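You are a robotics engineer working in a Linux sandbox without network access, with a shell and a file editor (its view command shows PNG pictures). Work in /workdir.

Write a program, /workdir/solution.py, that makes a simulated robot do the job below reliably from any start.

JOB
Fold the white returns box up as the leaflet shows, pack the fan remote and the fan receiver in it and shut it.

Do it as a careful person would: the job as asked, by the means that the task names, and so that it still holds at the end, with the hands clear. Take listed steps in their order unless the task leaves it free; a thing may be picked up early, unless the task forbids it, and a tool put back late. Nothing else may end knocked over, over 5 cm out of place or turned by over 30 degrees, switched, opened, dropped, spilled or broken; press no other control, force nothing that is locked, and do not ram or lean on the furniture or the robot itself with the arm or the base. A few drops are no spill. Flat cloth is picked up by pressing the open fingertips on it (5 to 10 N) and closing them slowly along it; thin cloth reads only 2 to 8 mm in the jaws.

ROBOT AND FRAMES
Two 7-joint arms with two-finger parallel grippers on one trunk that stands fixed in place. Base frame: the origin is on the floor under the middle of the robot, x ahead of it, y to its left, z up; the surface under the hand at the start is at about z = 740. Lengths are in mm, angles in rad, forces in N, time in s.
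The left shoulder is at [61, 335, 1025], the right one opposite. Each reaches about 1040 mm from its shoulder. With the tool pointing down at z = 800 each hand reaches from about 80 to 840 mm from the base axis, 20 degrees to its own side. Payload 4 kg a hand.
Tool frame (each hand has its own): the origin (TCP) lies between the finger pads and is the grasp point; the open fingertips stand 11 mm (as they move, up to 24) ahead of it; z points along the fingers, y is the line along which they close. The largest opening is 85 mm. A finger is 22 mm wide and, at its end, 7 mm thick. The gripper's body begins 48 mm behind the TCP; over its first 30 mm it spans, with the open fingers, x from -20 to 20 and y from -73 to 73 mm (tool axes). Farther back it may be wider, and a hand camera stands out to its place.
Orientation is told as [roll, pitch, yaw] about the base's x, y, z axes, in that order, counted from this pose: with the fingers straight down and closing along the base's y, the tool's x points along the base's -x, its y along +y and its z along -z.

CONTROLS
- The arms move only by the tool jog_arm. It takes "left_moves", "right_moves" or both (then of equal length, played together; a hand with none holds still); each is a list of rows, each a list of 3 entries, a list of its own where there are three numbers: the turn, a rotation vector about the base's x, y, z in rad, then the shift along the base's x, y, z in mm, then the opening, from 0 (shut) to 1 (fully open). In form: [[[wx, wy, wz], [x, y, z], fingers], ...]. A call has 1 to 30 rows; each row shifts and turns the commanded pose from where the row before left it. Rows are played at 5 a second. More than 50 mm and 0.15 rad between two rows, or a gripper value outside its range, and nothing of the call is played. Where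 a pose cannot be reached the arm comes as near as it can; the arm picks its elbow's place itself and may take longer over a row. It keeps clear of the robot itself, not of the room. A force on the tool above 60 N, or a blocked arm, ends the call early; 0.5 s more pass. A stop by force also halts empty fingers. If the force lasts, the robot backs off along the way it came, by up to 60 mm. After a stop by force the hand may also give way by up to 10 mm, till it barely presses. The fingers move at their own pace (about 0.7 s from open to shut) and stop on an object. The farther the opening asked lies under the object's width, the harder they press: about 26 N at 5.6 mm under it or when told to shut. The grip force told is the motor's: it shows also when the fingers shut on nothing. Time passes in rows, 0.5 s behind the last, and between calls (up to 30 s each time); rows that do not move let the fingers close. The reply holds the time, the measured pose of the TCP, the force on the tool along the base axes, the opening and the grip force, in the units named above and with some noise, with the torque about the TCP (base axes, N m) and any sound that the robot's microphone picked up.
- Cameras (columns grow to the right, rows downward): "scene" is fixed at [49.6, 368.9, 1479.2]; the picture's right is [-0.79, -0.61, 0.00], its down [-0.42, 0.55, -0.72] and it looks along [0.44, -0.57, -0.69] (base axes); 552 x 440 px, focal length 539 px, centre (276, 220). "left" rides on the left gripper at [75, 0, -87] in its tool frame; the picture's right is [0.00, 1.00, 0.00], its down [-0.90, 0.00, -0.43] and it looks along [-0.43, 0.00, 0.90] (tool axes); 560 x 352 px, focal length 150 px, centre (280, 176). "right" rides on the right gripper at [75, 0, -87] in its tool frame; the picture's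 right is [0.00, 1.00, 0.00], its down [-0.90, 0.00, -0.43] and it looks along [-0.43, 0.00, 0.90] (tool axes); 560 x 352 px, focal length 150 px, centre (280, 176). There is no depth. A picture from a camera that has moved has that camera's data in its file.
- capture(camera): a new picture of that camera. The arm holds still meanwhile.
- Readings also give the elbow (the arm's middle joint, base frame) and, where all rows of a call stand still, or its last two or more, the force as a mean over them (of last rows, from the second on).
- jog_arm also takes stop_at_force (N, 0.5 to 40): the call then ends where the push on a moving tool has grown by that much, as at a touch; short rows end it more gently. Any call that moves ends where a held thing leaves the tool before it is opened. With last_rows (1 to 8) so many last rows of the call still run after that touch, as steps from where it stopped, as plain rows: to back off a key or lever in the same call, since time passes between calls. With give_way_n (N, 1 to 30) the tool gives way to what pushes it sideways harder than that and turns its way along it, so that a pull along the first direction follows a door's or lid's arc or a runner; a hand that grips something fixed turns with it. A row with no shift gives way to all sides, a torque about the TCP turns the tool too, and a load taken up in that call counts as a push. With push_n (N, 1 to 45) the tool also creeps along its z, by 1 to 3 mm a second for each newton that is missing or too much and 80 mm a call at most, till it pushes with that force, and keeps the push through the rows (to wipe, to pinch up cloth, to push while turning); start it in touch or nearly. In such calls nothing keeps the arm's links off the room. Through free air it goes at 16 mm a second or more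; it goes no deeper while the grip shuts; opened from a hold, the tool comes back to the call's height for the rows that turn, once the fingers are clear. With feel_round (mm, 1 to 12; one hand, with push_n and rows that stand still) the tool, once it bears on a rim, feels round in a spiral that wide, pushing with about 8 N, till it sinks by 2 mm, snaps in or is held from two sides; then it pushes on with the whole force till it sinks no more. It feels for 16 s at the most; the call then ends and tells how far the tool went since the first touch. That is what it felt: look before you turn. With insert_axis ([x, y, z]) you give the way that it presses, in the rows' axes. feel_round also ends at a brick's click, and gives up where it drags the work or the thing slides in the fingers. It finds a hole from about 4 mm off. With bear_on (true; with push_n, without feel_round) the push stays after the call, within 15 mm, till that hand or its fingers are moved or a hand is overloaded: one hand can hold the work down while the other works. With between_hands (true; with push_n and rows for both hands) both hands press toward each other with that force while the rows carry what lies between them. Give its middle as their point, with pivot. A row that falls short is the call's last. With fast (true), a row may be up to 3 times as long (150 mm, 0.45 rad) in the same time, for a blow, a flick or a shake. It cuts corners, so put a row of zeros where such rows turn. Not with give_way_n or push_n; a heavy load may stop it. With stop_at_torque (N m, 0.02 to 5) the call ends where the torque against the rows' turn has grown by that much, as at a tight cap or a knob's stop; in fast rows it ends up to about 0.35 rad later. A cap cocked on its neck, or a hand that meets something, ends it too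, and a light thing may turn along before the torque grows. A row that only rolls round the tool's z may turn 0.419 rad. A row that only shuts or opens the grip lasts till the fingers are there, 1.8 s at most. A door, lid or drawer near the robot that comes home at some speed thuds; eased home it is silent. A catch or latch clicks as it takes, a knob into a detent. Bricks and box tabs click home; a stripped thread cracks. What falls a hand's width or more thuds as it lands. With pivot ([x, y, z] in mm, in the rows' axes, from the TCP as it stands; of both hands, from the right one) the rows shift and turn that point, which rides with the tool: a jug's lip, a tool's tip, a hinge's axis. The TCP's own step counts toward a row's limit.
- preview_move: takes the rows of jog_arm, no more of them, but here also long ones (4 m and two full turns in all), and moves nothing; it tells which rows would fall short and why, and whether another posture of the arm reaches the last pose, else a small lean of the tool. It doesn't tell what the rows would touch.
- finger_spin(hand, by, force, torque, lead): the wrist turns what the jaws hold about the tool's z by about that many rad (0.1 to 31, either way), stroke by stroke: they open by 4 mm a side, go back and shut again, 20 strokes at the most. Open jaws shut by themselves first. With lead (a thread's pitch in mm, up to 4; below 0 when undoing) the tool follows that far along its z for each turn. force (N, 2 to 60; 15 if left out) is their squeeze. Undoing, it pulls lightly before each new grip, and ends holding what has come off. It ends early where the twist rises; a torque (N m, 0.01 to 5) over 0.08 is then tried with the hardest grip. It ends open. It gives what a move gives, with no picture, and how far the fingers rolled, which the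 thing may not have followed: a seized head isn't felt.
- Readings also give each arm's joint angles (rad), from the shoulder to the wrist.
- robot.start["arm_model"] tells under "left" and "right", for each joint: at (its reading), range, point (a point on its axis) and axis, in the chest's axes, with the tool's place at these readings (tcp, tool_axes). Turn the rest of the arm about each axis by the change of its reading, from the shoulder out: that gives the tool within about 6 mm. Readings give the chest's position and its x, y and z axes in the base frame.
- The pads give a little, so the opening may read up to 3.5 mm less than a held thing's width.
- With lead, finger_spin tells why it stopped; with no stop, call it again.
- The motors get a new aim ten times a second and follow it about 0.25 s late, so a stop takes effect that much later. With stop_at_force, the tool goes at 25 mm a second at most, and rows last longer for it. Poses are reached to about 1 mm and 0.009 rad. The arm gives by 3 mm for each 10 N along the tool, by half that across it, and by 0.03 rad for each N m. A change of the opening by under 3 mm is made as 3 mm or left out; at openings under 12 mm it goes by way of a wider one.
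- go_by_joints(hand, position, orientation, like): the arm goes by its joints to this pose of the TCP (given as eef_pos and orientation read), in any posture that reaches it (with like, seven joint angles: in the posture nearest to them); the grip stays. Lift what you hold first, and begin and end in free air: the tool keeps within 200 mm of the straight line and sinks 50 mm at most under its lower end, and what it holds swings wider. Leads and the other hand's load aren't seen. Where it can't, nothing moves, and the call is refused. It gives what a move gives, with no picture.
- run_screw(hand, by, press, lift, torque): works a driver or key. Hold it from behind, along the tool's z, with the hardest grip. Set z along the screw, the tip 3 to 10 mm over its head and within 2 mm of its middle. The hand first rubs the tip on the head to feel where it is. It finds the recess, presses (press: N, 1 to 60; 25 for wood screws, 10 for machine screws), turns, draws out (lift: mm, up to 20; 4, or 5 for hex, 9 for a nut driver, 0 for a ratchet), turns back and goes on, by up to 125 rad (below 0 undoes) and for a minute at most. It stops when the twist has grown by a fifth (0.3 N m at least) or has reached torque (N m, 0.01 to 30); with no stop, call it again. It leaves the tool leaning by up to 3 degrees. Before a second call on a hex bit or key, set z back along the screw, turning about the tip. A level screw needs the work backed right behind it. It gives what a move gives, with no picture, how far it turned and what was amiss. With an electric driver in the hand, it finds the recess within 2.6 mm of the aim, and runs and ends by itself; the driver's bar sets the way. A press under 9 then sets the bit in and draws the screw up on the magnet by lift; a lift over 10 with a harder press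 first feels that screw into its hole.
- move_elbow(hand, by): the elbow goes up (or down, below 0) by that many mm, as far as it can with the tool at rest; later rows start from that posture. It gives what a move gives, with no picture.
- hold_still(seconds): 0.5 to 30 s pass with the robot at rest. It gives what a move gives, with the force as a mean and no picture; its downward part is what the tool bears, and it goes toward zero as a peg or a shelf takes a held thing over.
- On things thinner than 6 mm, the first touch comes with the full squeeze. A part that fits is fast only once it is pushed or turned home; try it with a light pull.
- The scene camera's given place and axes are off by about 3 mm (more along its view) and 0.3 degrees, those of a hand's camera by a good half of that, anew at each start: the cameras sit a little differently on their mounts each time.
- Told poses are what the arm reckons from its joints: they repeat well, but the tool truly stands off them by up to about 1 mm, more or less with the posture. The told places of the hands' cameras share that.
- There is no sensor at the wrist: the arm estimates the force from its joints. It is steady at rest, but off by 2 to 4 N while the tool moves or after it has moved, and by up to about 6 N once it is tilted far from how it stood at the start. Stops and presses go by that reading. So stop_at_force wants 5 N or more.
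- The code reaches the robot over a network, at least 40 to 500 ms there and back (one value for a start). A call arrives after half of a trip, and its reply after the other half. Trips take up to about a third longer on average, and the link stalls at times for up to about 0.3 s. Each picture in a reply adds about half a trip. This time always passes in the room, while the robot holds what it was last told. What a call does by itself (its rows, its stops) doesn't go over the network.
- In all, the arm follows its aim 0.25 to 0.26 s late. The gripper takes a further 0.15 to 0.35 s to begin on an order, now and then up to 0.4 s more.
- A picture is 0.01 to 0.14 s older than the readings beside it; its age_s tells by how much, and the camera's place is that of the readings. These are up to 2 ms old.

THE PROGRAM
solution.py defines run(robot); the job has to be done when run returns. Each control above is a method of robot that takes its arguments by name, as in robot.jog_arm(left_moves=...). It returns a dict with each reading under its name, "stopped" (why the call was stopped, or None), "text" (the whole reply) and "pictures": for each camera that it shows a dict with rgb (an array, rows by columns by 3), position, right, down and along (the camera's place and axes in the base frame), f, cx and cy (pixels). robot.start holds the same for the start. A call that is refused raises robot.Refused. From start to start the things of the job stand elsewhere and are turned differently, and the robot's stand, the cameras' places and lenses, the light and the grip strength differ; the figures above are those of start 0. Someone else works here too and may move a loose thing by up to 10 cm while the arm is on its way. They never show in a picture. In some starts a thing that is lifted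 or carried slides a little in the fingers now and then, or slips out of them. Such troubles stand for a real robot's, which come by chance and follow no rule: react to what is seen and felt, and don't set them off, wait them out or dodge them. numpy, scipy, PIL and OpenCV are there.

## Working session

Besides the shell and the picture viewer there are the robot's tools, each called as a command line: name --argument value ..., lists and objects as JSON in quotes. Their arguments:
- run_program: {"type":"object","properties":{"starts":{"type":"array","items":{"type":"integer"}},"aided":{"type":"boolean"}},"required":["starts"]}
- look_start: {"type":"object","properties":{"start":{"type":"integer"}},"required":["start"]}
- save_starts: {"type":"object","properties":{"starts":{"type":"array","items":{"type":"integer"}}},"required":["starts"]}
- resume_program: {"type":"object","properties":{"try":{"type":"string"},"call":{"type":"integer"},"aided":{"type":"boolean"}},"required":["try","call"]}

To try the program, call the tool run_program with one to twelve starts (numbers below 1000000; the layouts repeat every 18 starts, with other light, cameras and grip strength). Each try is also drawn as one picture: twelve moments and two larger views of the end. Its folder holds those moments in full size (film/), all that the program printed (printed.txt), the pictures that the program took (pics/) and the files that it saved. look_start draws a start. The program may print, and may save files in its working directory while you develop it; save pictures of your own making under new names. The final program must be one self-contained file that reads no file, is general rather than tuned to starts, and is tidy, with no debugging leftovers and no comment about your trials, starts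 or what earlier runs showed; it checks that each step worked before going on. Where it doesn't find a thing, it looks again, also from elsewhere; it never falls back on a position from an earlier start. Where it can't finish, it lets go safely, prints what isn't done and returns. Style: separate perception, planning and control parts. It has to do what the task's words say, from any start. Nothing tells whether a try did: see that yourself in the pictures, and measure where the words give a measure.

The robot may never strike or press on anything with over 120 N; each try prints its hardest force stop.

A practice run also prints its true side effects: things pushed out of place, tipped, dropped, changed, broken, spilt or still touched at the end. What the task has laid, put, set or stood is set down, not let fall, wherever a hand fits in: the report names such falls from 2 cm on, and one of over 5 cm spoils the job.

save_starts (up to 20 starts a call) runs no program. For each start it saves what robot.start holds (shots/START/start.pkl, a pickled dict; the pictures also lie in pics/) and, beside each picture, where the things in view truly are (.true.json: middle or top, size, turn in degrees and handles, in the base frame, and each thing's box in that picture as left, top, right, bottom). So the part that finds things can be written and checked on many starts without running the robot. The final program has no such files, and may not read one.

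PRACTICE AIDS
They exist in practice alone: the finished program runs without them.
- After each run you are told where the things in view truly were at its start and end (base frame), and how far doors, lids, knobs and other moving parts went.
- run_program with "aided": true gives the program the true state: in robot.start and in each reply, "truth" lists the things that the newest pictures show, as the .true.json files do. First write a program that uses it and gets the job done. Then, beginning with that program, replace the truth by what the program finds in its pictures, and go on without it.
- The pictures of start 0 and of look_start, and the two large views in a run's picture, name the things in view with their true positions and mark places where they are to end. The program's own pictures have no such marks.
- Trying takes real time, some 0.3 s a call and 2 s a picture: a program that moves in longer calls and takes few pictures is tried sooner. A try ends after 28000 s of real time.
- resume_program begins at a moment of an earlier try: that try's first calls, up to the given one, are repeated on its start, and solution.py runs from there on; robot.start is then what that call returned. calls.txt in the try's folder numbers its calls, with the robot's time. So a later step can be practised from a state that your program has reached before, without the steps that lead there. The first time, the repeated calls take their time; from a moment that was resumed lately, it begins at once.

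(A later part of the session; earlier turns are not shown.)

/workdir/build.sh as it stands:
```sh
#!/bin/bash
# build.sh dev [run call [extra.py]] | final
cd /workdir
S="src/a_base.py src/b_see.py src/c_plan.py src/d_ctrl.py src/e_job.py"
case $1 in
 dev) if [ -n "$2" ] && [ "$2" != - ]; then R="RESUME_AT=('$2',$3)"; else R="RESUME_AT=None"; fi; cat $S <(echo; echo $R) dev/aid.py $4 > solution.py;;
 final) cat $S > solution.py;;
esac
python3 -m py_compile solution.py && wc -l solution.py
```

run_program --starts '[161,1187,1000,1003]'

```text
start 161: the program ran to its end; ended at 109 s after 48 calls; force stops 0; side effects: none; picture: runs/068_start161/film.png
truly, at the start (base frame, mm): white returns box middle [487.0, -76.0, 741.0], turned 122.0 degrees; fan remote middle [471.0, 224.0, 748.0], turned 179.0 degrees; white returns box inside top [486.0, -76.0, 743.0], turned 122.0 degrees; fan receiver middle [586.0, 247.0, 749.0], turned -79.0 degrees; white returns box back wall middle [399.0, -130.0, 741.0], turned to -0.0 degrees (shut 90.0, open 0.0); white returns box left back ear middle [459.0, -226.0, 741.0], turned to 0.0 degrees (shut 90.0, open 0.0); white returns box left side middle [546.0, -172.0, 741.0], turned to -0.0 degrees (shut 90.0, open 0.0); white returns box right back ear middle [341.0, -33.0, 741.0], turned to 0.0 degrees (shut 90.0, open 0.0); white returns box lid middle [316.0, -181.0, 741.0], turned to -0.0 degrees (shut 90.0, open 0.0); white returns box right front ear middle [515.0, 74.0, 741.0], turned to -0.0 degrees (shut 90.0, open 0.0); white returns box right side middle [428.0, 21.0, 741.0], turned to 0.0 degrees (shut 90.0, open 0.0); white returns box left lid wing middle [366.0, -270.0, 741.0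], turned to 0.0 degrees (shut 90.0, open 0.0); white returns box front wall middle [575.0, -21.0, 741.0], turned to -0.0 degrees (shut 90.0, open 0.0); white returns box right lid wing middle [259.0, -96.0, 741.0], turned to 0.0 degrees (shut 90.0, open 0.0); white returns box left front ear middle [634.0, -118.0, 741.0], turned to -0.0 degrees (shut 90.0, open 0.0); white returns box wall top middle [601.0, -6.0, 741.0], turned to -0.0 degrees (shut 90.0, open 0.0)
truly, at the end (base frame, mm): white returns box middle [478.0, 10.0, 741.0], turned 178.0 degrees; fan remote middle [450.0, 280.0, 748.0], turned 90.0 degrees; white returns box inside top [478.0, 8.0, 743.0], turned 178.0 degrees; fan receiver middle [590.0, 281.0, 749.0], turned -90.0 degrees; white returns box inner wall middle [483.0, 173.0, 741.0], turned to 0.0 degrees (shut 90.0, open 0.0); white returns box wall top middle [482.0, 143.0, 742.0], turned to -0.0 degrees (shut 90.0, open 0.0); white returns box front wall middle [481.0, 113.0, 742.0], turned to 0.0 degrees (shut 90.0, open 0.0); white returns box back wall middle [475.0, -93.0, 741.0], turned to 0.0 degrees (shut 90.0, open 0.0); white returns box right front ear middle [368.0, 116.0, 742.0], turned to 0.0 degrees (shut 90.0, open 0.0); white returns box right back ear middle [362.0, -89.0, 742.0], turned to 0.0 degrees (shut 90.0, open 0.0); white returns box lid middle [472.0, -191.0, 741.0], turned to 0.0 degrees (shut 90.0, open 0.0); white returns box left front ear middle [594.0, 109.0, 742.0], turned to 0.0 degrees (shut 90.0, open 0.0); white returns box right lid wing middle [369.0, -191.0, 742.0], turned to 0.1 degrees (shut 90.0, open 0.0); white returns box right side middle [365.0, 14.0, 742.0], turned to 0.0 degrees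 (shut 90.0, open 0.0); white returns box left back ear middle [588.0, -96.0, 742.0], turned to 0.0 degrees (shut 90.0, open 0.0); white returns box left lid wing middle [574.0, -197.0, 742.0], turned to 0.1 degrees (shut 90.0, open 0.0)
truly, parts that move: white returns box back wall turns from 90 (shut) to 0 (open) degrees: -0 at the start, -0 to -0 on the way, 0 at the end; white returns box left back ear turns from 90 (shut) to 0 (open) degrees: 0 at the start, 0 to 0 on the way, 0 at the end; white returns box left side turns from 90 (shut) to 0 (open) degrees: -0 at the start, -0 to -0 on the way, 0 at the end; white returns box right back ear turns from 90 (shut) to 0 (open) degrees: 0 at the start, 0 to 0 on the way, 0 at the end; white returns box lid turns from 90 (shut) to 0 (open) degrees: -0 at the start, -0 to -0 on the way, 0 at the end; white returns box right front ear turns from 90 (shut) to 0 (open) degrees: -0 at the start, -0 to -0 on the way, 0 at the end; white returns box right side turns from 90 (shut) to 0 (open) degrees: 0 at the start, 0 to 0 on the way, 0 at the end; white returns box left lid wing turns from 90 (shut) to 0 (open) degrees: 0 at the start, 0 to 0.1 on the way, 0.1 at the end
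q ease_arms  1.1 [[2.5, -0.8, 1.5, 1.7, 0.8, 1.6, 2.1], [0.1, 0.3, -0.5, 1.4, 0.2, 1.5, 2.5]] []
q ease_arms  8.9 [[-0.0, 0.3, -0.3, 1.7, 0.1, 1.2, -0.3], [0.1, 0.3, -0.5, 1.4, 0.2, 1.5, 2.5]] []
q survey  14.2 [[0.2, 0.0, -0.4, 2.0, 0.3, 0.8, -0.8], [0.1, -0.0, -0.2, 2.1, 0.1, 0.7, -0.4]] []
retry lay_ready  0 # 40
The box is folded, packed and shut.
real 145 angles

start 1187: the program ran to its end; ended at 112 s after 48 calls; force stops 0; side effects: none; picture: runs/068_start1187/film.png
truly, at the start (base frame, mm): white returns box middle [487.0, -76.0, 741.0], turned 122.0 degrees; fan remote middle [471.0, 224.0, 748.0], turned 179.0 degrees; white returns box inside top [486.0, -76.0, 743.0], turned 122.0 degrees; fan receiver middle [586.0, 247.0, 749.0], turned -79.0 degrees; white returns box back wall middle [399.0, -130.0, 741.0], turned to -0.0 degrees (shut 90.0, open 0.0); white returns box right side middle [428.0, 21.0, 741.0], turned to 0.0 degrees (shut 90.0, open 0.0); white returns box right back ear middle [341.0, -33.0, 741.0], turned to 0.0 degrees (shut 90.0, open 0.0); white returns box left side middle [546.0, -172.0, 741.0], turned to -0.0 degrees (shut 90.0, open 0.0); white returns box front wall middle [575.0, -21.0, 741.0], turned to -0.0 degrees (shut 90.0, open 0.0); white returns box left back ear middle [459.0, -226.0, 741.0], turned to 0.0 degrees (shut 90.0, open 0.0); white returns box wall top middle [601.0, -6.0, 741.0], turned to -0.0 degrees (shut 90.0, open 0.0); white returns box right front ear middle [515.0, 74.0, 741.0], turned to -0.0 degrees (shut 90.0, open 0.0); white returns box lid middle [316.0, -181.0, 741.0], turned to -0.0 degrees (shut 90.0, open 0.0); white returns box left front ear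 middle [634.0, -118.0, 741.0], turned to -0.0 degrees (shut 90.0, open 0.0); white returns box inner wall middle [626.0, 10.0, 741.0], turned to -0.0 degrees (shut 90.0, open 0.0); white returns box right lid wing middle [259.0, -96.0, 741.0], turned to 0.0 degrees (shut 90.0, open 0.0)
truly, at the end (base frame, mm): white returns box middle [476.0, 11.0, 742.0], turned 178.0 degrees; fan remote middle [451.0, 280.0, 748.0], turned 90.0 degrees; white returns box inside top [476.0, 9.0, 743.0], turned 178.0 degrees; fan receiver middle [591.0, 281.0, 749.0], turned -90.0 degrees; white returns box inner wall middle [481.0, 173.0, 742.0], turned to 0.0 degrees (shut 90.0, open 0.0); white returns box wall top middle [480.0, 144.0, 742.0], turned to -0.0 degrees (shut 90.0, open 0.0); white returns box front wall middle [479.0, 114.0, 742.0], turned to -0.0 degrees (shut 90.0, open 0.0); white returns box back wall middle [473.0, -92.0, 742.0], turned to 0.0 degrees (shut 90.0, open 0.0); white returns box right front ear middle [366.0, 117.0, 742.0], turned to 0.0 degrees (shut 90.0, open 0.0); white returns box right back ear middle [360.0, -88.0, 742.0], turned to 0.0 degrees (shut 90.0, open 0.0); white returns box lid middle [470.0, -190.0, 741.0], turned to 0.0 degrees (shut 90.0, open 0.0); white returns box left front ear middle [592.0, 110.0, 742.0], turned to 0.0 degrees (shut 90.0, open 0.0); white returns box right lid wing middle [367.0, -190.0, 742.0], turned to 0.1 degrees (shut 90.0, open 0.0); white returns box right side middle [363.0, 15.0, 742.0], turned to 0.0 degrees (shut 90.0, open 0.0); white returns box left back ear middle [586.0, -95.0, 742.0], turned to 0.0 degrees (shut 90.0, open 0.0); white returns box left lid wing middle [572.0, -197.0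, 742.0], turned to 0.1 degrees (shut 90.0, open 0.0)
truly, parts that move: white returns box back wall turns from 90 (shut) to 0 (open) degrees: -0 at the start, -0 to -0 on the way, 0 at the end; white returns box right side turns from 90 (shut) to 0 (open) degrees: 0 at the start, 0 to 0 on the way, 0 at the end; white returns box right back ear turns from 90 (shut) to 0 (open) degrees: 0 at the start, 0 to 0 on the way, 0 at the end; white returns box left side turns from 90 (shut) to 0 (open) degrees: -0 at the start, -0 to -0 on the way, 0 at the end; white returns box front wall turns from 90 (shut) to 0 (open) degrees: -0 at the start, -0 to -0 on the way, -0 at the end; white returns box left back ear turns from 90 (shut) to 0 (open) degrees: 0 at the start, 0 to 0 on the way, 0 at the end; white returns box wall top turns from 90 (shut) to 0 (open) degrees: -0 at the start, -0.1 to -0 on the way, -0 at the end; white returns box right front ear turns from 90 (shut) to 0 (open) degrees: -0 at the start, -0 to -0 on the way, 0 at the end
q ease_arms  1.1 [[2.5, -0.8, 1.5, 1.7, 0.8, 1.6, 2.1], [0.4, 0.4, -0.3, 1.4, 0.1, 1.4, 2.5]] []
q ease_arms  9.0 [[-0.0, 0.3, -0.3, 1.7, 0.1, 1.2, -0.3], [0.4, 0.4, -0.3, 1.4, 0.1, 1.4, 2.5]] []
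q survey  14.4 [[0.2, 0.0, -0.4, 2.0, 0.3, 0.8, -0.8], [0.4, -0.1, 0.1, 2.1, 0.2, 0.7, -0.4]] []
retry lay_ready  0 # 40
The box is folded, packed and shut.
real 148 angles

start 1000: the program ran to its end; ended at 145 s after 59 calls; force stops 0; side effects: none; picture: runs/068_start1000/film.png
truly, at the start (base frame, mm): white returns box middle [480.0, -197.0, 741.0], turned 142.0 degrees; fan remote middle [516.0, 171.0, 748.0], turned 85.0 degrees; white returns box inside top [479.0, -198.0, 743.0], turned 142.0 degrees; fan receiver middle [342.0, 135.0, 749.0], turned 45.0 degrees; white returns box left side middle [569.0, -267.0, 741.0], turned to -0.0 degrees (shut 90.0, open 0.0); white returns box back wall middle [416.0, -278.0, 741.0], turned to -0.0 degrees (shut 90.0, open 0.0); white returns box left back ear middle [505.0, -348.0, 741.0], turned to 0.0 degrees (shut 90.0, open 0.0); white returns box front wall middle [544.0, -116.0, 741.0], turned to -0.0 degrees (shut 90.0, open 0.0); white returns box right side middle [392.0, -127.0, 741.0], turned to -0.0 degrees (shut 90.0, open 0.0); white returns box left front ear middle [632.0, -187.0, 741.0], turned to -0.0 degrees (shut 90.0, open 0.0); white returns box wall top middle [563.0, -93.0, 741.0], turned to -0.0 degrees (shut 90.0, open 0.0); white returns box right back ear middle [328.0, -207.0, 741.0], turned to 0.0 degrees (shut 90.0, open 0.0); white returns box lid middle [355.0, -355.0, 741.0], turned to 0.0 degrees (shut 90.0, open 0.0); white returns box inner wall middle [581.0, -70.0, 741.0], turned to -0.0 degrees (shut 90.0, open 0.0); white returns box right front ear middle [455.0, -46.0, 741.0], turned to -0.0 degrees (shut 90.0, open 0.0); white returns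 box left lid wing middle [433.0, -421.0, 741.0], turned to 0.0 degrees (shut 90.0, open 0.0)
truly, at the end (base frame, mm): white returns box middle [474.0, 12.0, 742.0], turned 179.0 degrees; fan remote middle [591.0, 281.0, 748.0], turned 90.0 degrees; white returns box inside top [474.0, 10.0, 743.0], turned 179.0 degrees; fan receiver middle [431.0, 281.0, 749.0], turned 90.0 degrees; white returns box inner wall middle [477.0, 174.0, 741.0], turned to 0.0 degrees (shut 90.0, open 0.0); white returns box wall top middle [476.0, 145.0, 742.0], turned to -0.0 degrees (shut 90.0, open 0.0); white returns box front wall middle [476.0, 115.0, 742.0], turned to -0.0 degrees (shut 90.0, open 0.0); white returns box back wall middle [472.0, -92.0, 741.0], turned to 0.0 degrees (shut 90.0, open 0.0); white returns box right front ear middle [363.0, 116.0, 742.0], turned to 0.0 degrees (shut 90.0, open 0.0); white returns box right back ear middle [359.0, -89.0, 742.0], turned to 0.0 degrees (shut 90.0, open 0.0); white returns box left front ear middle [589.0, 112.0, 742.0], turned to 0.0 degrees (shut 90.0, open 0.0); white returns box lid middle [470.0, -190.0, 741.0], turned to 0.0 degrees (shut 90.0, open 0.0); white returns box right lid wing middle [368.0, -191.0, 742.0], turned to 0.1 degrees (shut 90.0, open 0.0); white returns box right side middle [361.0, 14.0, 742.0], turned to 0.0 degrees (shut 90.0, open 0.0); white returns box left back ear middle [585.0, -93.0, 742.0], turned to 0.0 degrees (shut 90.0, open 0.0); white returns box left lid wing middle [572.0, -195.0, 742.0], turned to 0.1 degrees (shut 90.0, open 0.0)
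truly, parts that move: white returns box left side turns from 90 (shut) to 0 (open) degrees: -0 at the start, -0 to -0 on the way, 0 at the end; white returns box back wall turns from 90 (shut) to 0 (open) degrees: -0 at the start, -0 to -0 on the way, 0 at the end; white returns box left back ear turns from 90 (shut) to 0 (open) degrees: 0 at the start, 0 to 0 on the way, 0 at the end; white returns box front wall turns from 90 (shut) to 0 (open) degrees: -0 at the start, -0 to -0 on the way, -0 at the end; white returns box right side turns from 90 (shut) to 0 (open) degrees: -0 at the start, -0 to -0 on the way, 0 at the end; white returns box left front ear turns from 90 (shut) to 0 (open) degrees: -0 at the start, -0 to -0 on the way, 0 at the end; white returns box wall top turns from 90 (shut) to 0 (open) degrees: -0 at the start, -0.1 to -0 on the way, -0 at the end; white returns box right back ear turns from 90 (shut) to 0 (open) degrees: 0 at the start, 0 to 0 on the way, 0 at the end
twisted left [-0.1, 0.3, -0.7, 1.4, -2.9, -1.4, -0.7]
twisted right [2.6, -0.6, 1.9, 1.5, 0.6, 1.4, 2.4]
q ease_arms  23.1 [[-0.3, 0.3, -0.7, 1.7, -2.9, -1.2, -0.5], [2.6, -0.6, 1.9, 1.5, 0.6, 1.4, 2.4]] []
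q ease_arms  34.1 [[-0.0, 0.3, -0.3, 1.7, 0.1, 1.2, -0.3], [2.6, -0.6, 1.9, 1.5, 0.6, 1.4, 2.4]] []
q ease_arms  35.2 [[-0.0, 0.3, -0.3, 1.7, 0.1, 1.2, -0.3], [2.5, -0.5, 1.8, 1.7, 0.5, 1.3, 2.4]] []
q ease_arms  43.9 [[-0.0, 0.3, -0.3, 1.7, 0.1, 1.2, -0.3], [-0.0, 0.3, -0.3, 1.7, 0.1, 1.2, -0.3]] []
q survey  45.3 [[0.2, 0.1, -0.4, 2.0, 0.3, 0.8, -0.8], [-0.0, -0.0, -0.3, 2.1, 0.1, 0.7, -0.4]] []
  failed: the fan remote does not stay where it was seen
retry clear_work_place  0 # 11
retry lay_ready  0 # 49
The box is folded, packed and shut.
real 163 angles

start 1003: the program ran to its end; ended at 106 s after 41 calls; force stops 0; side effects: none; picture: runs/068_start1003/film.png
truly, at the start (base frame, mm): white returns box middle [430.0, -179.0, 741.0], turned -171.0 degrees; fan remote middle [478.0, 54.0, 748.0], turned -88.0 degrees; white returns box inside top [431.0, -181.0, 743.0], turned -171.0 degrees; fan receiver middle [676.0, 151.0, 749.0], turned -62.0 degrees; white returns box back wall middle [447.0, -281.0, 741.0], turned to -0.0 degrees (shut 90.0, open 0.0); white returns box left back ear middle [558.0, -263.0, 741.0], turned to 0.0 degrees (shut 90.0, open 0.0); white returns box left side middle [542.0, -161.0, 741.0], turned to -0.0 degrees (shut 90.0, open 0.0); white returns box left front ear middle [526.0, -60.0, 741.0], turned to -0.0 degrees (shut 90.0, open 0.0); white returns box inner wall middle [405.0, -19.0, 741.0], turned to -0.0 degrees (shut 90.0, open 0.0); white returns box lid middle [462.0, -378.0, 741.0], turned to 0.0 degrees (shut 90.0, open 0.0); white returns box left lid wing middle [564.0, -365.0, 741.0], turned to 0.0 degrees (shut 90.0, open 0.0); white returns box right back ear middle [335.0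, -299.0, 741.0], turned to 0.0 degrees (shut 90.0, open 0.0); white returns box wall top middle [409.0, -48.0, 741.0], turned to -0.0 degrees (shut 90.0, open 0.0); white returns box front wall middle [414.0, -77.0, 741.0], turned to -0.0 degrees (shut 90.0, open 0.0); white returns box right side middle [319.0, -197.0, 741.0], turned to -0.0 degrees (shut 90.0, open 0.0); white returns box right lid wing middle [362.0, -398.0, 741.0], turned to 0.0 degrees (shut 90.0, open 0.0)
truly, at the end (base frame, mm): white returns box middle [447.0, 12.0, 742.0], turned -180.0 degrees; fan remote middle [486.0, 280.0, 748.0], turned -90.0 degrees; white returns box inside top [447.0, 10.0, 743.0], turned -180.0 degrees; fan receiver middle [685.0, 280.0, 749.0], turned -90.0 degrees; white returns box inner wall middle [446.0, 174.0, 742.0], turned to 0.1 degrees (shut 90.0, open 0.0); white returns box wall top middle [446.0, 145.0, 742.0], turned to -0.1 degrees (shut 90.0, open 0.0); white returns box front wall middle [446.0, 115.0, 742.0], turned to 0.0 degrees (shut 90.0, open 0.0); white returns box back wall middle [447.0, -92.0, 741.0], turned to 0.0 degrees (shut 90.0, open 0.0); white returns box right back ear middle [334.0, -91.0, 742.0], turned to 0.0 degrees (shut 90.0, open 0.0); white returns box right front ear middle [333.0, 114.0, 742.0], turned to 0.0 degrees (shut 90.0, open 0.0); white returns box left front ear middle [559.0, 115.0, 742.0], turned to 0.0 degrees (shut 90.0, open 0.0); white returns box lid middle [447.0, -190.0, 741.0], turned to 0.0 degrees (shut 90.0, open 0.0); white returns box right lid wing middle [345.0, -193.0, 742.0], turned to 0.0 degrees (shut 90.0, open 0.0); white returns box right side middle [334.0, 11.0, 742.0], turned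 to 0.0 degrees (shut 90.0, open 0.0); white returns box left back ear middle [560.0, -91.0, 742.0], turned to 0.0 degrees (shut 90.0, open 0.0); white returns box left lid wing middle [550.0, -193.0, 742.0], turned to 0.0 degrees (shut 90.0, open 0.0)
truly, parts that move: white returns box back wall turns from 90 (shut) to 0 (open) degrees: -0 at the start, -0 to -0 on the way, 0 at the end; white returns box left back ear turns from 90 (shut) to 0 (open) degrees: 0 at the start, 0 to 0 on the way, 0 at the end; white returns box left side turns from 90 (shut) to 0 (open) degrees: -0 at the start, -0 to -0 on the way, 0 at the end; white returns box left front ear turns from 90 (shut) to 0 (open) degrees: -0 at the start, -0 to -0 on the way, 0 at the end; white returns box inner wall turns from 90 (shut) to 0 (open) degrees: -0 at the start, -0 to 0.1 on the way, 0.1 at the end; white returns box lid turns from 90 (shut) to 0 (open) degrees: 0 at the start, 0 to 0 on the way, 0 at the end; white returns box left lid wing turns from 90 (shut) to 0 (open) degrees: 0 at the start, 0 to 0 on the way, 0 at the end; white returns box right back ear turns from 90 (shut) to 0 (open) degrees: 0 at the start, 0 to 0 on the way, 0 at the end
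refused it found no way there; nothing moved
twisted right [-0.4, 0.6, -1.1, 1.5, -2.6, -1.4, -0.7]
q ease_arms  12.5 [[0.1, 0.6, -0.6, 1.3, 0.3, 1.3, 2.5], [-0.5, 0.5, -1.1, 1.7, -2.7, -1.3, -0.7]] []
q ease_arms  22.7 [[0.1, 0.6, -0.6, 1.3, 0.3, 1.3, 2.5], [-0.0, 0.3, -0.4, 1.7, 0.1, 1.2, -0.3]] []
q survey  28.1 [[0.5, 0.0, -0.1, 2.0, 0.3, 0.8, -0.8], [-0.1, -0.0, -0.4, 2.1, 0.1, 0.7, -0.4]] []
The box is folded, packed and shut.
real 115 angles
```

```bash
cd /workdir; ./build.sh final; awk 'length>120' solution.py | wc -l; python3 -m pyflakes solution.py 2>&1 | head; cp solution.py final_069.py; rm -rf src_069; cp -r src src_069; md5sum solution.py
```

```text
1723 solution.py
0
python3.13: No module named pyflakes
118170d1c480f73607b8aea18cf86b9e  solution.py
```

run_program --starts '[168,169,170,171,172,173,174,175,176,177,178,179]'

```text
start 168: the program ran to its end; ended at 510 s after 225 calls; force stops 0; side effects: none; picture: runs/069_start168/film.png
truly, at the start (base frame, mm): white returns box middle [385.0, -211.0, 741.0], turned -174.0 degrees; fan remote middle [295.0, 85.0, 748.0], turned 86.0 degrees; white returns box inside top [385.0, -212.0, 743.0], turned -174.0 degrees; fan receiver middle [345.0, 279.0, 749.0], turned -31.0 degrees; box leaflet middle [727.0, -239.0, 873.0], turned -88.0 degrees; white returns box left back ear middle [508.0, -300.0, 741.0], turned to 0.0 degrees (shut 90.0, open 0.0); white returns box left lid wing middle [509.0, -403.0, 741.0], turned to 0.0 degrees (shut 90.0, open 0.0); white returns box left side middle [497.0, -198.0, 741.0], turned to -0.0 degrees (shut 90.0, open 0.0); white returns box back wall middle [396.0, -313.0, 741.0], turned to -0.0 degrees (shut 90.0, open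 0.0); white returns box lid middle [407.0, -411.0, 741.0], turned to 0.0 degrees (shut 90.0, open 0.0); white returns box left front ear middle [486.0, -96.0, 741.0], turned to -0.0 degrees (shut 90.0, open 0.0); white returns box lid flap middle [417.0, -504.0, 741.0], turned to 0.0 degrees (shut 90.0, open 0.0); white returns box front wall middle [373.0, -108.0, 741.0], turned to -0.0 degrees (shut 90.0, open 0.0); white returns box right back ear middle [283.0, -325.0, 741.0], turned to 0.0 degrees (shut 90.0, open 0.0); white returns box right lid wing middle [305.0, -425.0, 741.0], turned to 0.0 degrees (shut 90.0, open 0.0); white returns box right side middle [272.0, -223.0, 741.0], turned to -0.0 degrees (shut 90.0, open 0.0)
truly, at the end (base frame, mm): white returns box wall top middle [441.0, 84.0, 795.0], turned to 84.3 degrees (shut 90.0, open 0.0); white returns box front wall middle [441.0, 87.0, 768.0], turned to 89.5 degrees (shut 90.0, open 0.0); white returns box lid flap middle [442.0, 75.0, 773.0], turned to 88.0 degrees (shut 90.0, open 0.0); white returns box inner wall middle [441.0, 80.0, 769.0], turned to 94.8 degrees (shut 90.0, open 0.0); white returns box back wall middle [448.0, -67.0, 768.0], turned to 88.0 degrees (shut 90.0, open 0.0); white returns box lid middle [445.0, 3.0, 795.0], turned to 91.8 degrees (shut 90.0, open 0.0); white returns box right side middle [358.0, 6.0, 768.0], turned to 89.2 degrees (shut 90.0, open 0.0); white returns box left lid wing middle [526.0, 10.0, 774.0], turned to 89.8 degrees (shut 90.0, open 0.0); white returns box left side middle [531.0, 14.0, 768.0], turned to 89.2 degrees (shut 90.0, open 0.0); box leaflet middle [727.0, -239.0, 873.0], turned -88.0 degrees
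truly, parts that move: white returns box left back ear turns from 90 (shut) to 0 (open) degrees: 0 at the start, -9.8 to 172 on the way, 89.5 at the end; white returns box left lid wing turns from 90 (shut) to 0 (open) degrees: 0 at the start, 0 to 165.1 on the way, 89.8 at the end; white returns box left side turns from 90 (shut) to 0 (open) degrees: -0 at the start, -0 to 139.4 on the way, 89.2 at the end; white returns box back wall turns from 90 (shut) to 0 (open) degrees: -0 at the start, -0 to 90.5 on the way, 88 at the end; white returns box lid turns from 90 (shut) to 0 (open) degrees: 0 at the start, -0.2 to 91.8 on the way, 91.8 at the end; white returns box left front ear turns from 90 (shut) to 0 (open) degrees: -0 at the start, -9.8 to 172 on the way, 89.6 at the end; white returns box lid flap turns from 90 (shut) to 0 (open) degrees: 0 at the start, 0 to 106.8 on the way, 88 at the end; white returns box front wall turns from 90 (shut) to 0 (open) degrees: -0 at the start, -0 to 90.6 on the way, 89.5 at the end
The box is folded, packed and shut.

start 169: the program ran to its end; ended at 617 s after 232 calls; force stops 0; side effects: none; picture: runs/069_start169/film.png
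truly, at the start (base frame, mm): white returns box middle [500.0, -250.0, 741.0], turned 169.0 degrees; fan remote middle [578.0, 11.0, 748.0], turned 62.0 degrees; white returns box inside top [500.0, -251.0, 743.0], turned 169.0 degrees; fan receiver middle [631.0, 224.0, 749.0], turned -33.0 degrees; white returns box right side middle [390.0, -227.0, 741.0], turned to -0.0 degrees (shut 90.0, open 0.0); white returns box back wall middle [480.0, -351.0, 741.0], turned to -0.0 degrees (shut 90.0, open 0.0); white returns box front wall middle [521.0, -148.0, 741.0], turned to -0.0 degrees (shut 90.0, open 0.0); white returns box left side middle [611.0, -272.0, 741.0], turned to -0.0 degrees (shut 90.0, open 0.0); white returns box wall top middle [527.0, -119.0, 741.0], turned to -0.0 degrees (shut 90.0, open 0.0); white returns box right back ear middle [369.0, -328.0, 741.0], turned to 0.0 degrees (shut 90.0, open 0.0); white returns box right front ear middle [410.0, -127.0, 741.0], turned to -0.0 degrees (shut 90.0, open 0.0); white returns box left back ear middle [591.0, -372.0, 741.0], turned to 0.0 degrees (shut 90.0, open 0.0); white returns box inner wall middle [533.0, -90.0, 741.0], turned to -0.0 degrees (shut 90.0, open 0.0); white returns box left front ear middle [632.0, -171.0, 741.0], turned to -0.0 degrees (shut 90.0, open 0.0); white returns box lid middle [461.0, -447.0, 741.0], turned to 0.0 degrees (shut 90.0, open 0.0); white returns box right lid wing middle [360.0, -430.0, 741.0], turned to 0.0 degrees (shut 90.0, open 0.0)
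truly, at the end (base frame, mm): white returns box wall top middle [483.0, 82.0, 795.0], turned to 84.4 degrees (shut 90.0, open 0.0); white returns box front wall middle [483.0, 85.0, 768.0], turned to 89.5 degrees (shut 90.0, open 0.0); white returns box lid flap middle [483.0, 73.0, 773.0], turned to 87.5 degrees (shut 90.0, open 0.0); white returns box inner wall middle [483.0, 78.0, 769.0], turned to 94.8 degrees (shut 90.0, open 0.0); white returns box back wall middle [487.0, -69.0, 768.0], turned to 87.6 degrees (shut 90.0, open 0.0); white returns box left front ear middle [541.0, 83.0, 768.0], turned to 89.6 degrees (shut 90.0, open 0.0); white returns box lid middle [485.0, 1.0, 795.0], turned to 92.3 degrees (shut 90.0, open 0.0); white returns box right side middle [398.0, 6.0, 768.0], turned to 89.3 degrees (shut 90.0, open 0.0); white returns box left lid wing middle [567.0, 6.0, 774.0], turned to 91.6 degrees (shut 90.0, open 0.0); white returns box left side middle [572.0, 10.0, 768.0], turned to 89.3 degrees (shut 90.0, open 0.0); box leaflet middle [826.0, -249.0, 873.0], turned -76.0 degrees
truly, parts that move: white returns box right side turns from 90 (shut) to 0 (open) degrees: -0 at the start, -0 to 140.6 on the way, 89.3 at the end; white returns box back wall turns from 90 (shut) to 0 (open) degrees: -0 at the start, -0 to 90.5 on the way, 87.6 at the end; white returns box front wall turns from 90 (shut) to 0 (open) degrees: -0 at the start, -0 to 91.3 on the way, 89.5 at the end; white returns box left side turns from 90 (shut) to 0 (open) degrees: -0 at the start, -0 to 139 on the way, 89.3 at the end; white returns box wall top turns from 90 (shut) to 0 (open) degrees: -0 at the start, -0.1 to 85.5 on the way, 84.4 at the end; white returns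 box right back ear turns from 90 (shut) to 0 (open) degrees: 0 at the start, -12.4 to 172 on the way, 89.5 at the end; white returns box right front ear turns from 90 (shut) to 0 (open) degrees: -0 at the start, -12.4 to 172 on the way, 89.6 at the end; white returns box left back ear turns from 90 (shut) to 0 (open) degrees: 0 at the start, -9 to 172 on the way, 89.5 at the end
The box is folded, packed and shut.

start 170: the program ran to its end; ended at 515 s after 233 calls; force stops 0; side effects: none; picture: runs/069_start170/film.png
truly, at the start (base frame, mm): white returns box middle [587.0, -195.0, 741.0], turned 155.0 degrees; fan remote middle [725.0, 81.0, 748.0], turned -100.0 degrees; white returns box inside top [587.0, -197.0, 743.0], turned 155.0 degrees; fan receiver middle [533.0, 199.0, 749.0], turned -32.0 degrees; white returns box right back ear middle [441.0, -239.0, 741.0], turned to 0.0 degrees (shut 90.0, open 0.0); white returns box right lid wing middle [407.0, -336.0, 741.0], turned to 0.0 degrees (shut 90.0, open 0.0); white returns box back wall middle [543.0, -288.0, 741.0], turned to -0.0 degrees (shut 90.0, open 0.0); white returns box lid middle [501.0, -377.0, 741.0], turned to 0.0 degrees (shut 90.0, open 0.0); white returns box right side middle [485.0, -147.0, 741.0], turned to -0.0 degrees (shut 90.0, open 0.0); white returns box lid flap middle [461.0, -461.0, 741.0], turned to 0.0 degrees (shut 90.0, open 0.0); white returns box right front ear middle [529.0, -54.0, 741.0], turned to -0.0 degrees (shut 90.0, open 0.0); white returns box left lid wing middle [592.0, -424.0, 741.0], turned to 0.0 degrees (shut 90.0, open 0.0); white returns box left back ear middle [645.0, -336.0, 741.0], turned to 0.0 degrees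 (shut 90.0, open 0.0); white returns box left side middle [689.0, -244.0, 741.0], turned to -0.0 degrees (shut 90.0, open 0.0); white returns box inner wall middle [657.0, -48.0, 741.0], turned to -0.0 degrees (shut 90.0, open 0.0); white returns box front wall middle [632.0, -102.0, 741.0], turned to -0.0 degrees (shut 90.0, open 0.0)
truly, at the end (base frame, mm): white returns box wall top middle [477.0, 84.0, 795.0], turned to 85.7 degrees (shut 90.0, open 0.0); white returns box front wall middle [477.0, 88.0, 768.0], turned to 89.5 degrees (shut 90.0, open 0.0); white returns box lid flap middle [477.0, 76.0, 772.0], turned to 87.3 degrees (shut 90.0, open 0.0); white returns box inner wall middle [477.0, 81.0, 769.0], turned to 93.5 degrees (shut 90.0, open 0.0); white returns box back wall middle [482.0, -67.0, 768.0], turned to 87.6 degrees (shut 90.0, open 0.0); white returns box lid middle [480.0, 4.0, 794.0], turned to 92.4 degrees (shut 90.0, open 0.0); white returns box right lid wing middle [397.0, 4.0, 774.0], turned to 89.6 degrees (shut 90.0, open 0.0); white returns box right side middle [393.0, 8.0, 768.0], turned to 89.3 degrees (shut 90.0, open 0.0); white returns box left lid wing middle [562.0, 10.0, 774.0], turned to 89.3 degrees (shut 90.0, open 0.0); white returns box left side middle [566.0, 14.0, 768.0], turned to 89.3 degrees (shut 90.0, open 0.0); box leaflet middle [869.0, -224.0, 873.0], turned -84.0 degrees
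truly, parts that move: white returns box right back ear turns from 90 (shut) to 0 (open) degrees: 0 at the start, -11.2 to 172 on the way, 89.5 at the end; white returns box right lid wing turns from 90 (shut) to 0 (open) degrees: 0 at the start, 0 to 165.7 on the way, 89.6 at the end; white returns box back wall turns from 90 (shut) to 0 (open) degrees: -0 at the start, -0 to 90.5 on the way, 87.6 at the end; white returns box lid turns from 90 (shut) to 0 (open) degrees: 0 at the start, -0.3 to 92.4 on the way, 92.4 at the end; white returns box right side turns from 90 (shut) to 0 (open) degrees: -0 at the start, -0 to 140 on the way, 89.3 at the end; white returns box lid flap turns from 90 (shut) to 0 (open) degrees: 0 at the start, 0 to 104.6 on the way, 87.3 at the end; white returns box right front ear turns from 90 (shut) to 0 (open) degrees: -0 at the start, -11.2 to 172 on the way, 89.6 at the end; white returns box left lid wing turns from 90 (shut) to 0 (open) degrees: 0 at the start, 0 to 165.2 on the way, 89.3 at the end
The box is folded, packed and shut.

start 171: the program ran to its end; ended at 549 s after 225 calls; force stops 0; side effects: none; picture: runs/069_start171/film.png
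truly, at the start (base frame, mm): white returns box middle [370.0, -334.0, 741.0], turned 166.0 degrees; fan remote middle [480.0, -44.0, 748.0], turned -92.0 degrees; white returns box inside top [370.0, -336.0, 743.0], turned 166.0 degrees; fan receiver middle [433.0, 189.0, 749.0], turned 129.0 degrees; white returns box left lid wing middle [421.0, -557.0, 741.0], turned to 0.0 degrees (shut 90.0, open 0.0); white returns box left back ear middle [455.0, -461.0, 741.0], turned to 0.0 degrees (shut 90.0, open 0.0); white returns box lid middle [322.0, -530.0, 741.0], turned to 0.0 degrees (shut 90.0, open 0.0); white returns box lid flap middle [300.0, -620.0, 741.0], turned to 0.0 degrees (shut 90.0, open 0.0); white returns box back wall middle [346.0, -435.0, 741.0], turned to -0.0 degrees (shut 90.0, open 0.0); white returns box left side middle [480.0, -361.0, 741.0], turned to -0.0 degrees (shut 90.0, open 0.0); white returns box right lid wing middle [222.0, -508.0, 741.0], turned to 0.0 degrees (shut 90.0, open 0.0); box leaflet middle [739.0, -332.0, 873.0], turned -87.0 degrees; insulating tape middle [790.0, 600.0, 749.0], turned -75.0 degrees; white returns box right back ear middle [236.0, -407.0, 741.0], turned to 0.0 degrees (shut 90.0, open 0.0); white returns box left front ear middle [505.0, -262.0, 741.0], turned to -0.0 degrees (shut 90.0, open 0.0); white returns box front wall middle [395.0, -234.0, 741.0], turned to -0.0 degrees (shut 90.0, open 0.0)
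truly, at the end (base frame, mm): white returns box wall top middle [460.0, 84.0, 795.0], turned to 85.1 degrees (shut 90.0, open 0.0); white returns box front wall middle [460.0, 87.0, 768.0], turned to 89.5 degrees (shut 90.0, open 0.0); white returns box lid flap middle [460.0, 75.0, 772.0], turned to 87.2 degrees (shut 90.0, open 0.0); white returns box inner wall middle [460.0, 80.0, 769.0], turned to 94.1 degrees (shut 90.0, open 0.0); white returns box back wall middle [468.0, -68.0, 768.0], turned to 87.6 degrees (shut 90.0, open 0.0); white returns box lid middle [464.0, 3.0, 794.0], turned to 92.5 degrees (shut 90.0, open 0.0); white returns box right lid wing middle [383.0, 2.0, 774.0], turned to 91.5 degrees (shut 90.0, open 0.0); white returns box right side middle [377.0, 6.0, 768.0], turned to 89.3 degrees (shut 90.0, open 0.0); white returns box left lid wing middle [546.0, 10.0, 774.0], turned to 90.3 degrees (shut 90.0, open 0.0); white returns box left side middle [550.0, 14.0, 768.0], turned to 89.3 degrees (shut 90.0, open 0.0); box leaflet middle [739.0, -332.0, 873.0], turned -87.0 degrees
truly, parts that move: white returns box left lid wing turns from 90 (shut) to 0 (open) degrees: 0 at the start, 0 to 164.3 on the way, 90.3 at the end; white returns box left back ear turns from 90 (shut) to 0 (open) degrees: 0 at the start, -9.1 to 172 on the way, 89.4 at the end; white returns box lid turns from 90 (shut) to 0 (open) degrees: 0 at the start, 0 to 92.5 on the way, 92.5 at the end; white returns box lid flap turns from 90 (shut) to 0 (open) degrees: 0 at the start, 0 to 105.3 on the way, 87.2 at the end; white returns box back wall turns from 90 (shut) to 0 (open) degrees: -0 at the start, -0 to 90.5 on the way, 87.6 at the end; white returns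 box left side turns from 90 (shut) to 0 (open) degrees: -0 at the start, -0 to 139 on the way, 89.3 at the end; white returns box right lid wing turns from 90 (shut) to 0 (open) degrees: 0 at the start, 0 to 166.9 on the way, 91.5 at the end; white returns box right back ear turns from 90 (shut) to 0 (open) degrees: 0 at the start, -12.4 to 172 on the way, 89.4 at the end
The box is folded, packed and shut.

start 172: the program ran to its end; ended at 503 s after 234 calls; force stops 0; side effects: none; picture: runs/069_start172/film.png
truly, at the start (base frame, mm): white returns box middle [480.0, -197.0, 741.0], turned 142.0 degrees; fan remote middle [516.0, 171.0, 748.0], turned 85.0 degrees; white returns box inside top [479.0, -198.0, 743.0], turned 142.0 degrees; fan receiver middle [342.0, 135.0, 749.0], turned 45.0 degrees; white returns box back wall middle [416.0, -278.0, 741.0], turned to -0.0 degrees (shut 90.0, open 0.0); white returns box right front ear middle [455.0, -46.0, 741.0], turned to -0.0 degrees (shut 90.0, open 0.0); white returns box left side middle [569.0, -267.0, 741.0], turned to -0.0 degrees (shut 90.0, open 0.0); white returns box left back ear middle [505.0, -348.0, 741.0], turned to 0.0 degrees (shut 90.0, open 0.0); white returns box front wall middle [544.0, -116.0, 741.0], turned to -0.0 degrees (shut 90.0, open 0.0); white returns box lid middle [355.0, -355.0, 741.0], turned to 0.0 degrees (shut 90.0, open 0.0); white returns box right side middle [392.0, -127.0, 741.0], turned to -0.0 degrees (shut 90.0, open 0.0); white returns box right back ear middle [328.0, -207.0, 741.0], turned to 0.0 degrees (shut 90.0, open 0.0); white returns box left lid wing middle [433.0, -421.0, 741.0], turned to 0.0 degrees (shut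 90.0, open 0.0); white returns box left front ear middle [632.0, -187.0, 741.0], turned to -0.0 degrees (shut 90.0, open 0.0); white returns box inner wall middle [581.0, -70.0, 741.0], turned to -0.0 degrees (shut 90.0, open 0.0); white returns box wall top middle [563.0, -93.0, 741.0], turned to -0.0 degrees (shut 90.0, open 0.0)
truly, at the end (base frame, mm): white returns box wall top middle [482.0, 88.0, 795.0], turned to 85.5 degrees (shut 90.0, open 0.0); white returns box lid flap middle [483.0, 79.0, 774.0], turned to 87.8 degrees (shut 90.0, open 0.0); white returns box front wall middle [482.0, 91.0, 768.0], turned to 89.5 degrees (shut 90.0, open 0.0); white returns box inner wall middle [483.0, 84.0, 769.0], turned to 93.7 degrees (shut 90.0, open 0.0); white returns box back wall middle [484.0, -64.0, 768.0], turned to 87.5 degrees (shut 90.0, open 0.0); white returns box left front ear middle [540.0, 88.0, 768.0], turned to 89.6 degrees (shut 90.0, open 0.0); white returns box lid middle [484.0, 7.0, 795.0], turned to 91.9 degrees (shut 90.0, open 0.0); white returns box right lid wing middle [401.0, 9.0, 775.0], turned to 88.9 degrees (shut 90.0, open 0.0); white returns box right side middle [397.0, 13.0, 768.0], turned to 89.2 degrees (shut 90.0, open 0.0); white returns box left lid wing middle [566.0, 11.0, 775.0], turned to 88.8 degrees (shut 90.0, open 0.0); white returns box left side middle [570.0, 15.0, 768.0], turned to 89.2 degrees (shut 90.0, open 0.0); box leaflet middle [787.0, -181.0, 873.0], turned -89.0 degrees
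truly, parts that move: white returns box back wall turns from 90 (shut) to 0 (open) degrees: -0 at the start, -0 to 90.5 on the way, 87.5 at the end; white returns box right front ear turns from 90 (shut) to 0 (open) degrees: -0 at the start, -10.1 to 172 on the way, 89.6 at the end; white returns box left side turns from 90 (shut) to 0 (open) degrees: -0 at the start, -0 to 139 on the way, 89.2 at the end; white returns box left back ear turns from 90 (shut) to 0 (open) degrees: 0 at the start, -9 to 172 on the way, 89.4 at the end; white returns box front wall turns from 90 (shut) to 0 (open) degrees: -0 at the start, -0 to 90.6 on the way, 89.5 at the end; white returns box lid turns from 90 (shut) to 0 (open) degrees: 0 at the start, 0 to 91.9 on the way, 91.9 at the end; white returns box right side turns from 90 (shut) to 0 (open) degrees: -0 at the start, -0 to 139.5 on the way, 89.2 at the end; white returns box right back ear turns from 90 (shut) to 0 (open) degrees: 0 at the start, -10.1 to 172 on the way, 89.4 at the end
The box is folded, packed and shut.

start 173: the program ran to its end; ended at 603 s after 225 calls; force stops 0; side effects: none; picture: runs/069_start173/film.png
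truly, at the start (base frame, mm): white returns box middle [447.0, -336.0, 741.0], turned 179.0 degrees; fan remote middle [427.0, -88.0, 748.0], turned -52.0 degrees; white returns box inside top [447.0, -338.0, 743.0], turned 179.0 degrees; fan receiver middle [623.0, -18.0, 749.0], turned -42.0 degrees; white returns box back wall middle [444.0, -439.0, 741.0], turned to -0.0 degrees (shut 90.0, open 0.0); white returns box left back ear middle [557.0, -441.0, 741.0], turned to 0.0 degrees (shut 90.0, open 0.0); white returns box lid middle [442.0, -537.0, 741.0], turned to 0.0 degrees (shut 90.0, open 0.0); white returns box right back ear middle [331.0, -436.0, 741.0], turned to 0.0 degrees (shut 90.0, open 0.0); white returns box left side middle [560.0, -339.0, 741.0], turned to -0.0 degrees (shut 90.0, open 0.0); white returns box left lid wing middle [544.0, -543.0, 741.0], turned to 0.0 degrees (shut 90.0, open 0.0); white returns box right side middle [334.0, -333.0, 741.0], turned to -0.0 degrees (shut 90.0, open 0.0); white returns box right lid wing middle [340.0, -538.0, 741.0], turned to 0.0 degrees (shut 90.0, open 0.0); white returns box front wall middle [449.0, -233.0, 741.0], turned to -0.0 degrees (shut 90.0, open 0.0); white returns box lid flap middle [440.0, -630.0, 741.0], turned to 0.0 degrees (shut 90.0, open 0.0); white returns box left front ear middle [562.0, -236.0, 741.0], turned to -0.0 degrees (shut 90.0, open 0.0); white returns box wall top middle [450.0, -203.0, 741.0], turned to -0.0 degrees (shut 90.0, open 0.0)
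truly, at the end (base frame, mm): white returns box middle [475.0, 4.0, 741.0], turned -178.0 degrees; white returns box wall top middle [472.0, 77.0, 795.0], turned to 84.0 degrees (shut 90.0, open 0.0); white returns box front wall middle [472.0, 80.0, 768.0], turned to 89.5 degrees (shut 90.0, open 0.0); white returns box lid flap middle [472.0, 69.0, 772.0], turned to 87.3 degrees (shut 90.0, open 0.0); white returns box inner wall middle [472.0, 73.0, 769.0], turned to 95.2 degrees (shut 90.0, open 0.0); white returns box back wall middle [478.0, -74.0, 768.0], turned to 87.6 degrees (shut 90.0, open 0.0); white returns box left front ear middle [529.0, 79.0, 768.0], turned to 89.6 degrees (shut 90.0, open 0.0); white returns box lid middle [475.0, -4.0, 794.0], turned to 92.4 degrees (shut 90.0, open 0.0); white returns box right lid wing middle [394.0, -4.0, 774.0], turned to 91.8 degrees (shut 90.0, open 0.0); white returns box right side middle [388.0, 0.0, 768.0], turned to 89.3 degrees (shut 90.0, open 0.0); white returns box left lid wing middle [557.0, 3.0, 774.0], turned to 91.7 degrees (shut 90.0, open 0.0); white returns box left side middle [562.0, 7.0, 768.0], turned to 89.3 degrees (shut 90.0, open 0.0); box leaflet middle [825.0, -375.0, 873.0], turned -87.0 degrees
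truly, parts that move: white returns box back wall turns from 90 (shut) to 0 (open) degrees: -0 at the start, -0 to 90.5 on the way, 87.6 at the end; white returns box left back ear turns from 90 (shut) to 0 (open) degrees: 0 at the start, -8 to 172 on the way, 89.6 at the end; white returns box lid turns from 90 (shut) to 0 (open) degrees: 0 at the start, 0 to 92.4 on the way, 92.4 at the end; white returns box right back ear turns from 90 (shut) to 0 (open) degrees: 0 at the start, -13.5 to 172 on the way, 89.6 at the end; white returns box left side turns from 90 (shut) to 0 (open) degrees: -0 at the start, -0 to 138.5 on the way, 89.3 at the end; white returns box left lid wing turns from 90 (shut) to 0 (open) degrees: 0 at the start, 0 to 164.8 on the way, 91.7 at the end; white returns box right side turns from 90 (shut) to 0 (open) degrees: -0 at the start, -0 to 141.2 on the way, 89.3 at the end; white returns box right lid wing turns from 90 (shut) to 0 (open) degrees: 0 at the start, 0 to 165.8 on the way, 91.8 at the end
The box is folded, packed and shut.

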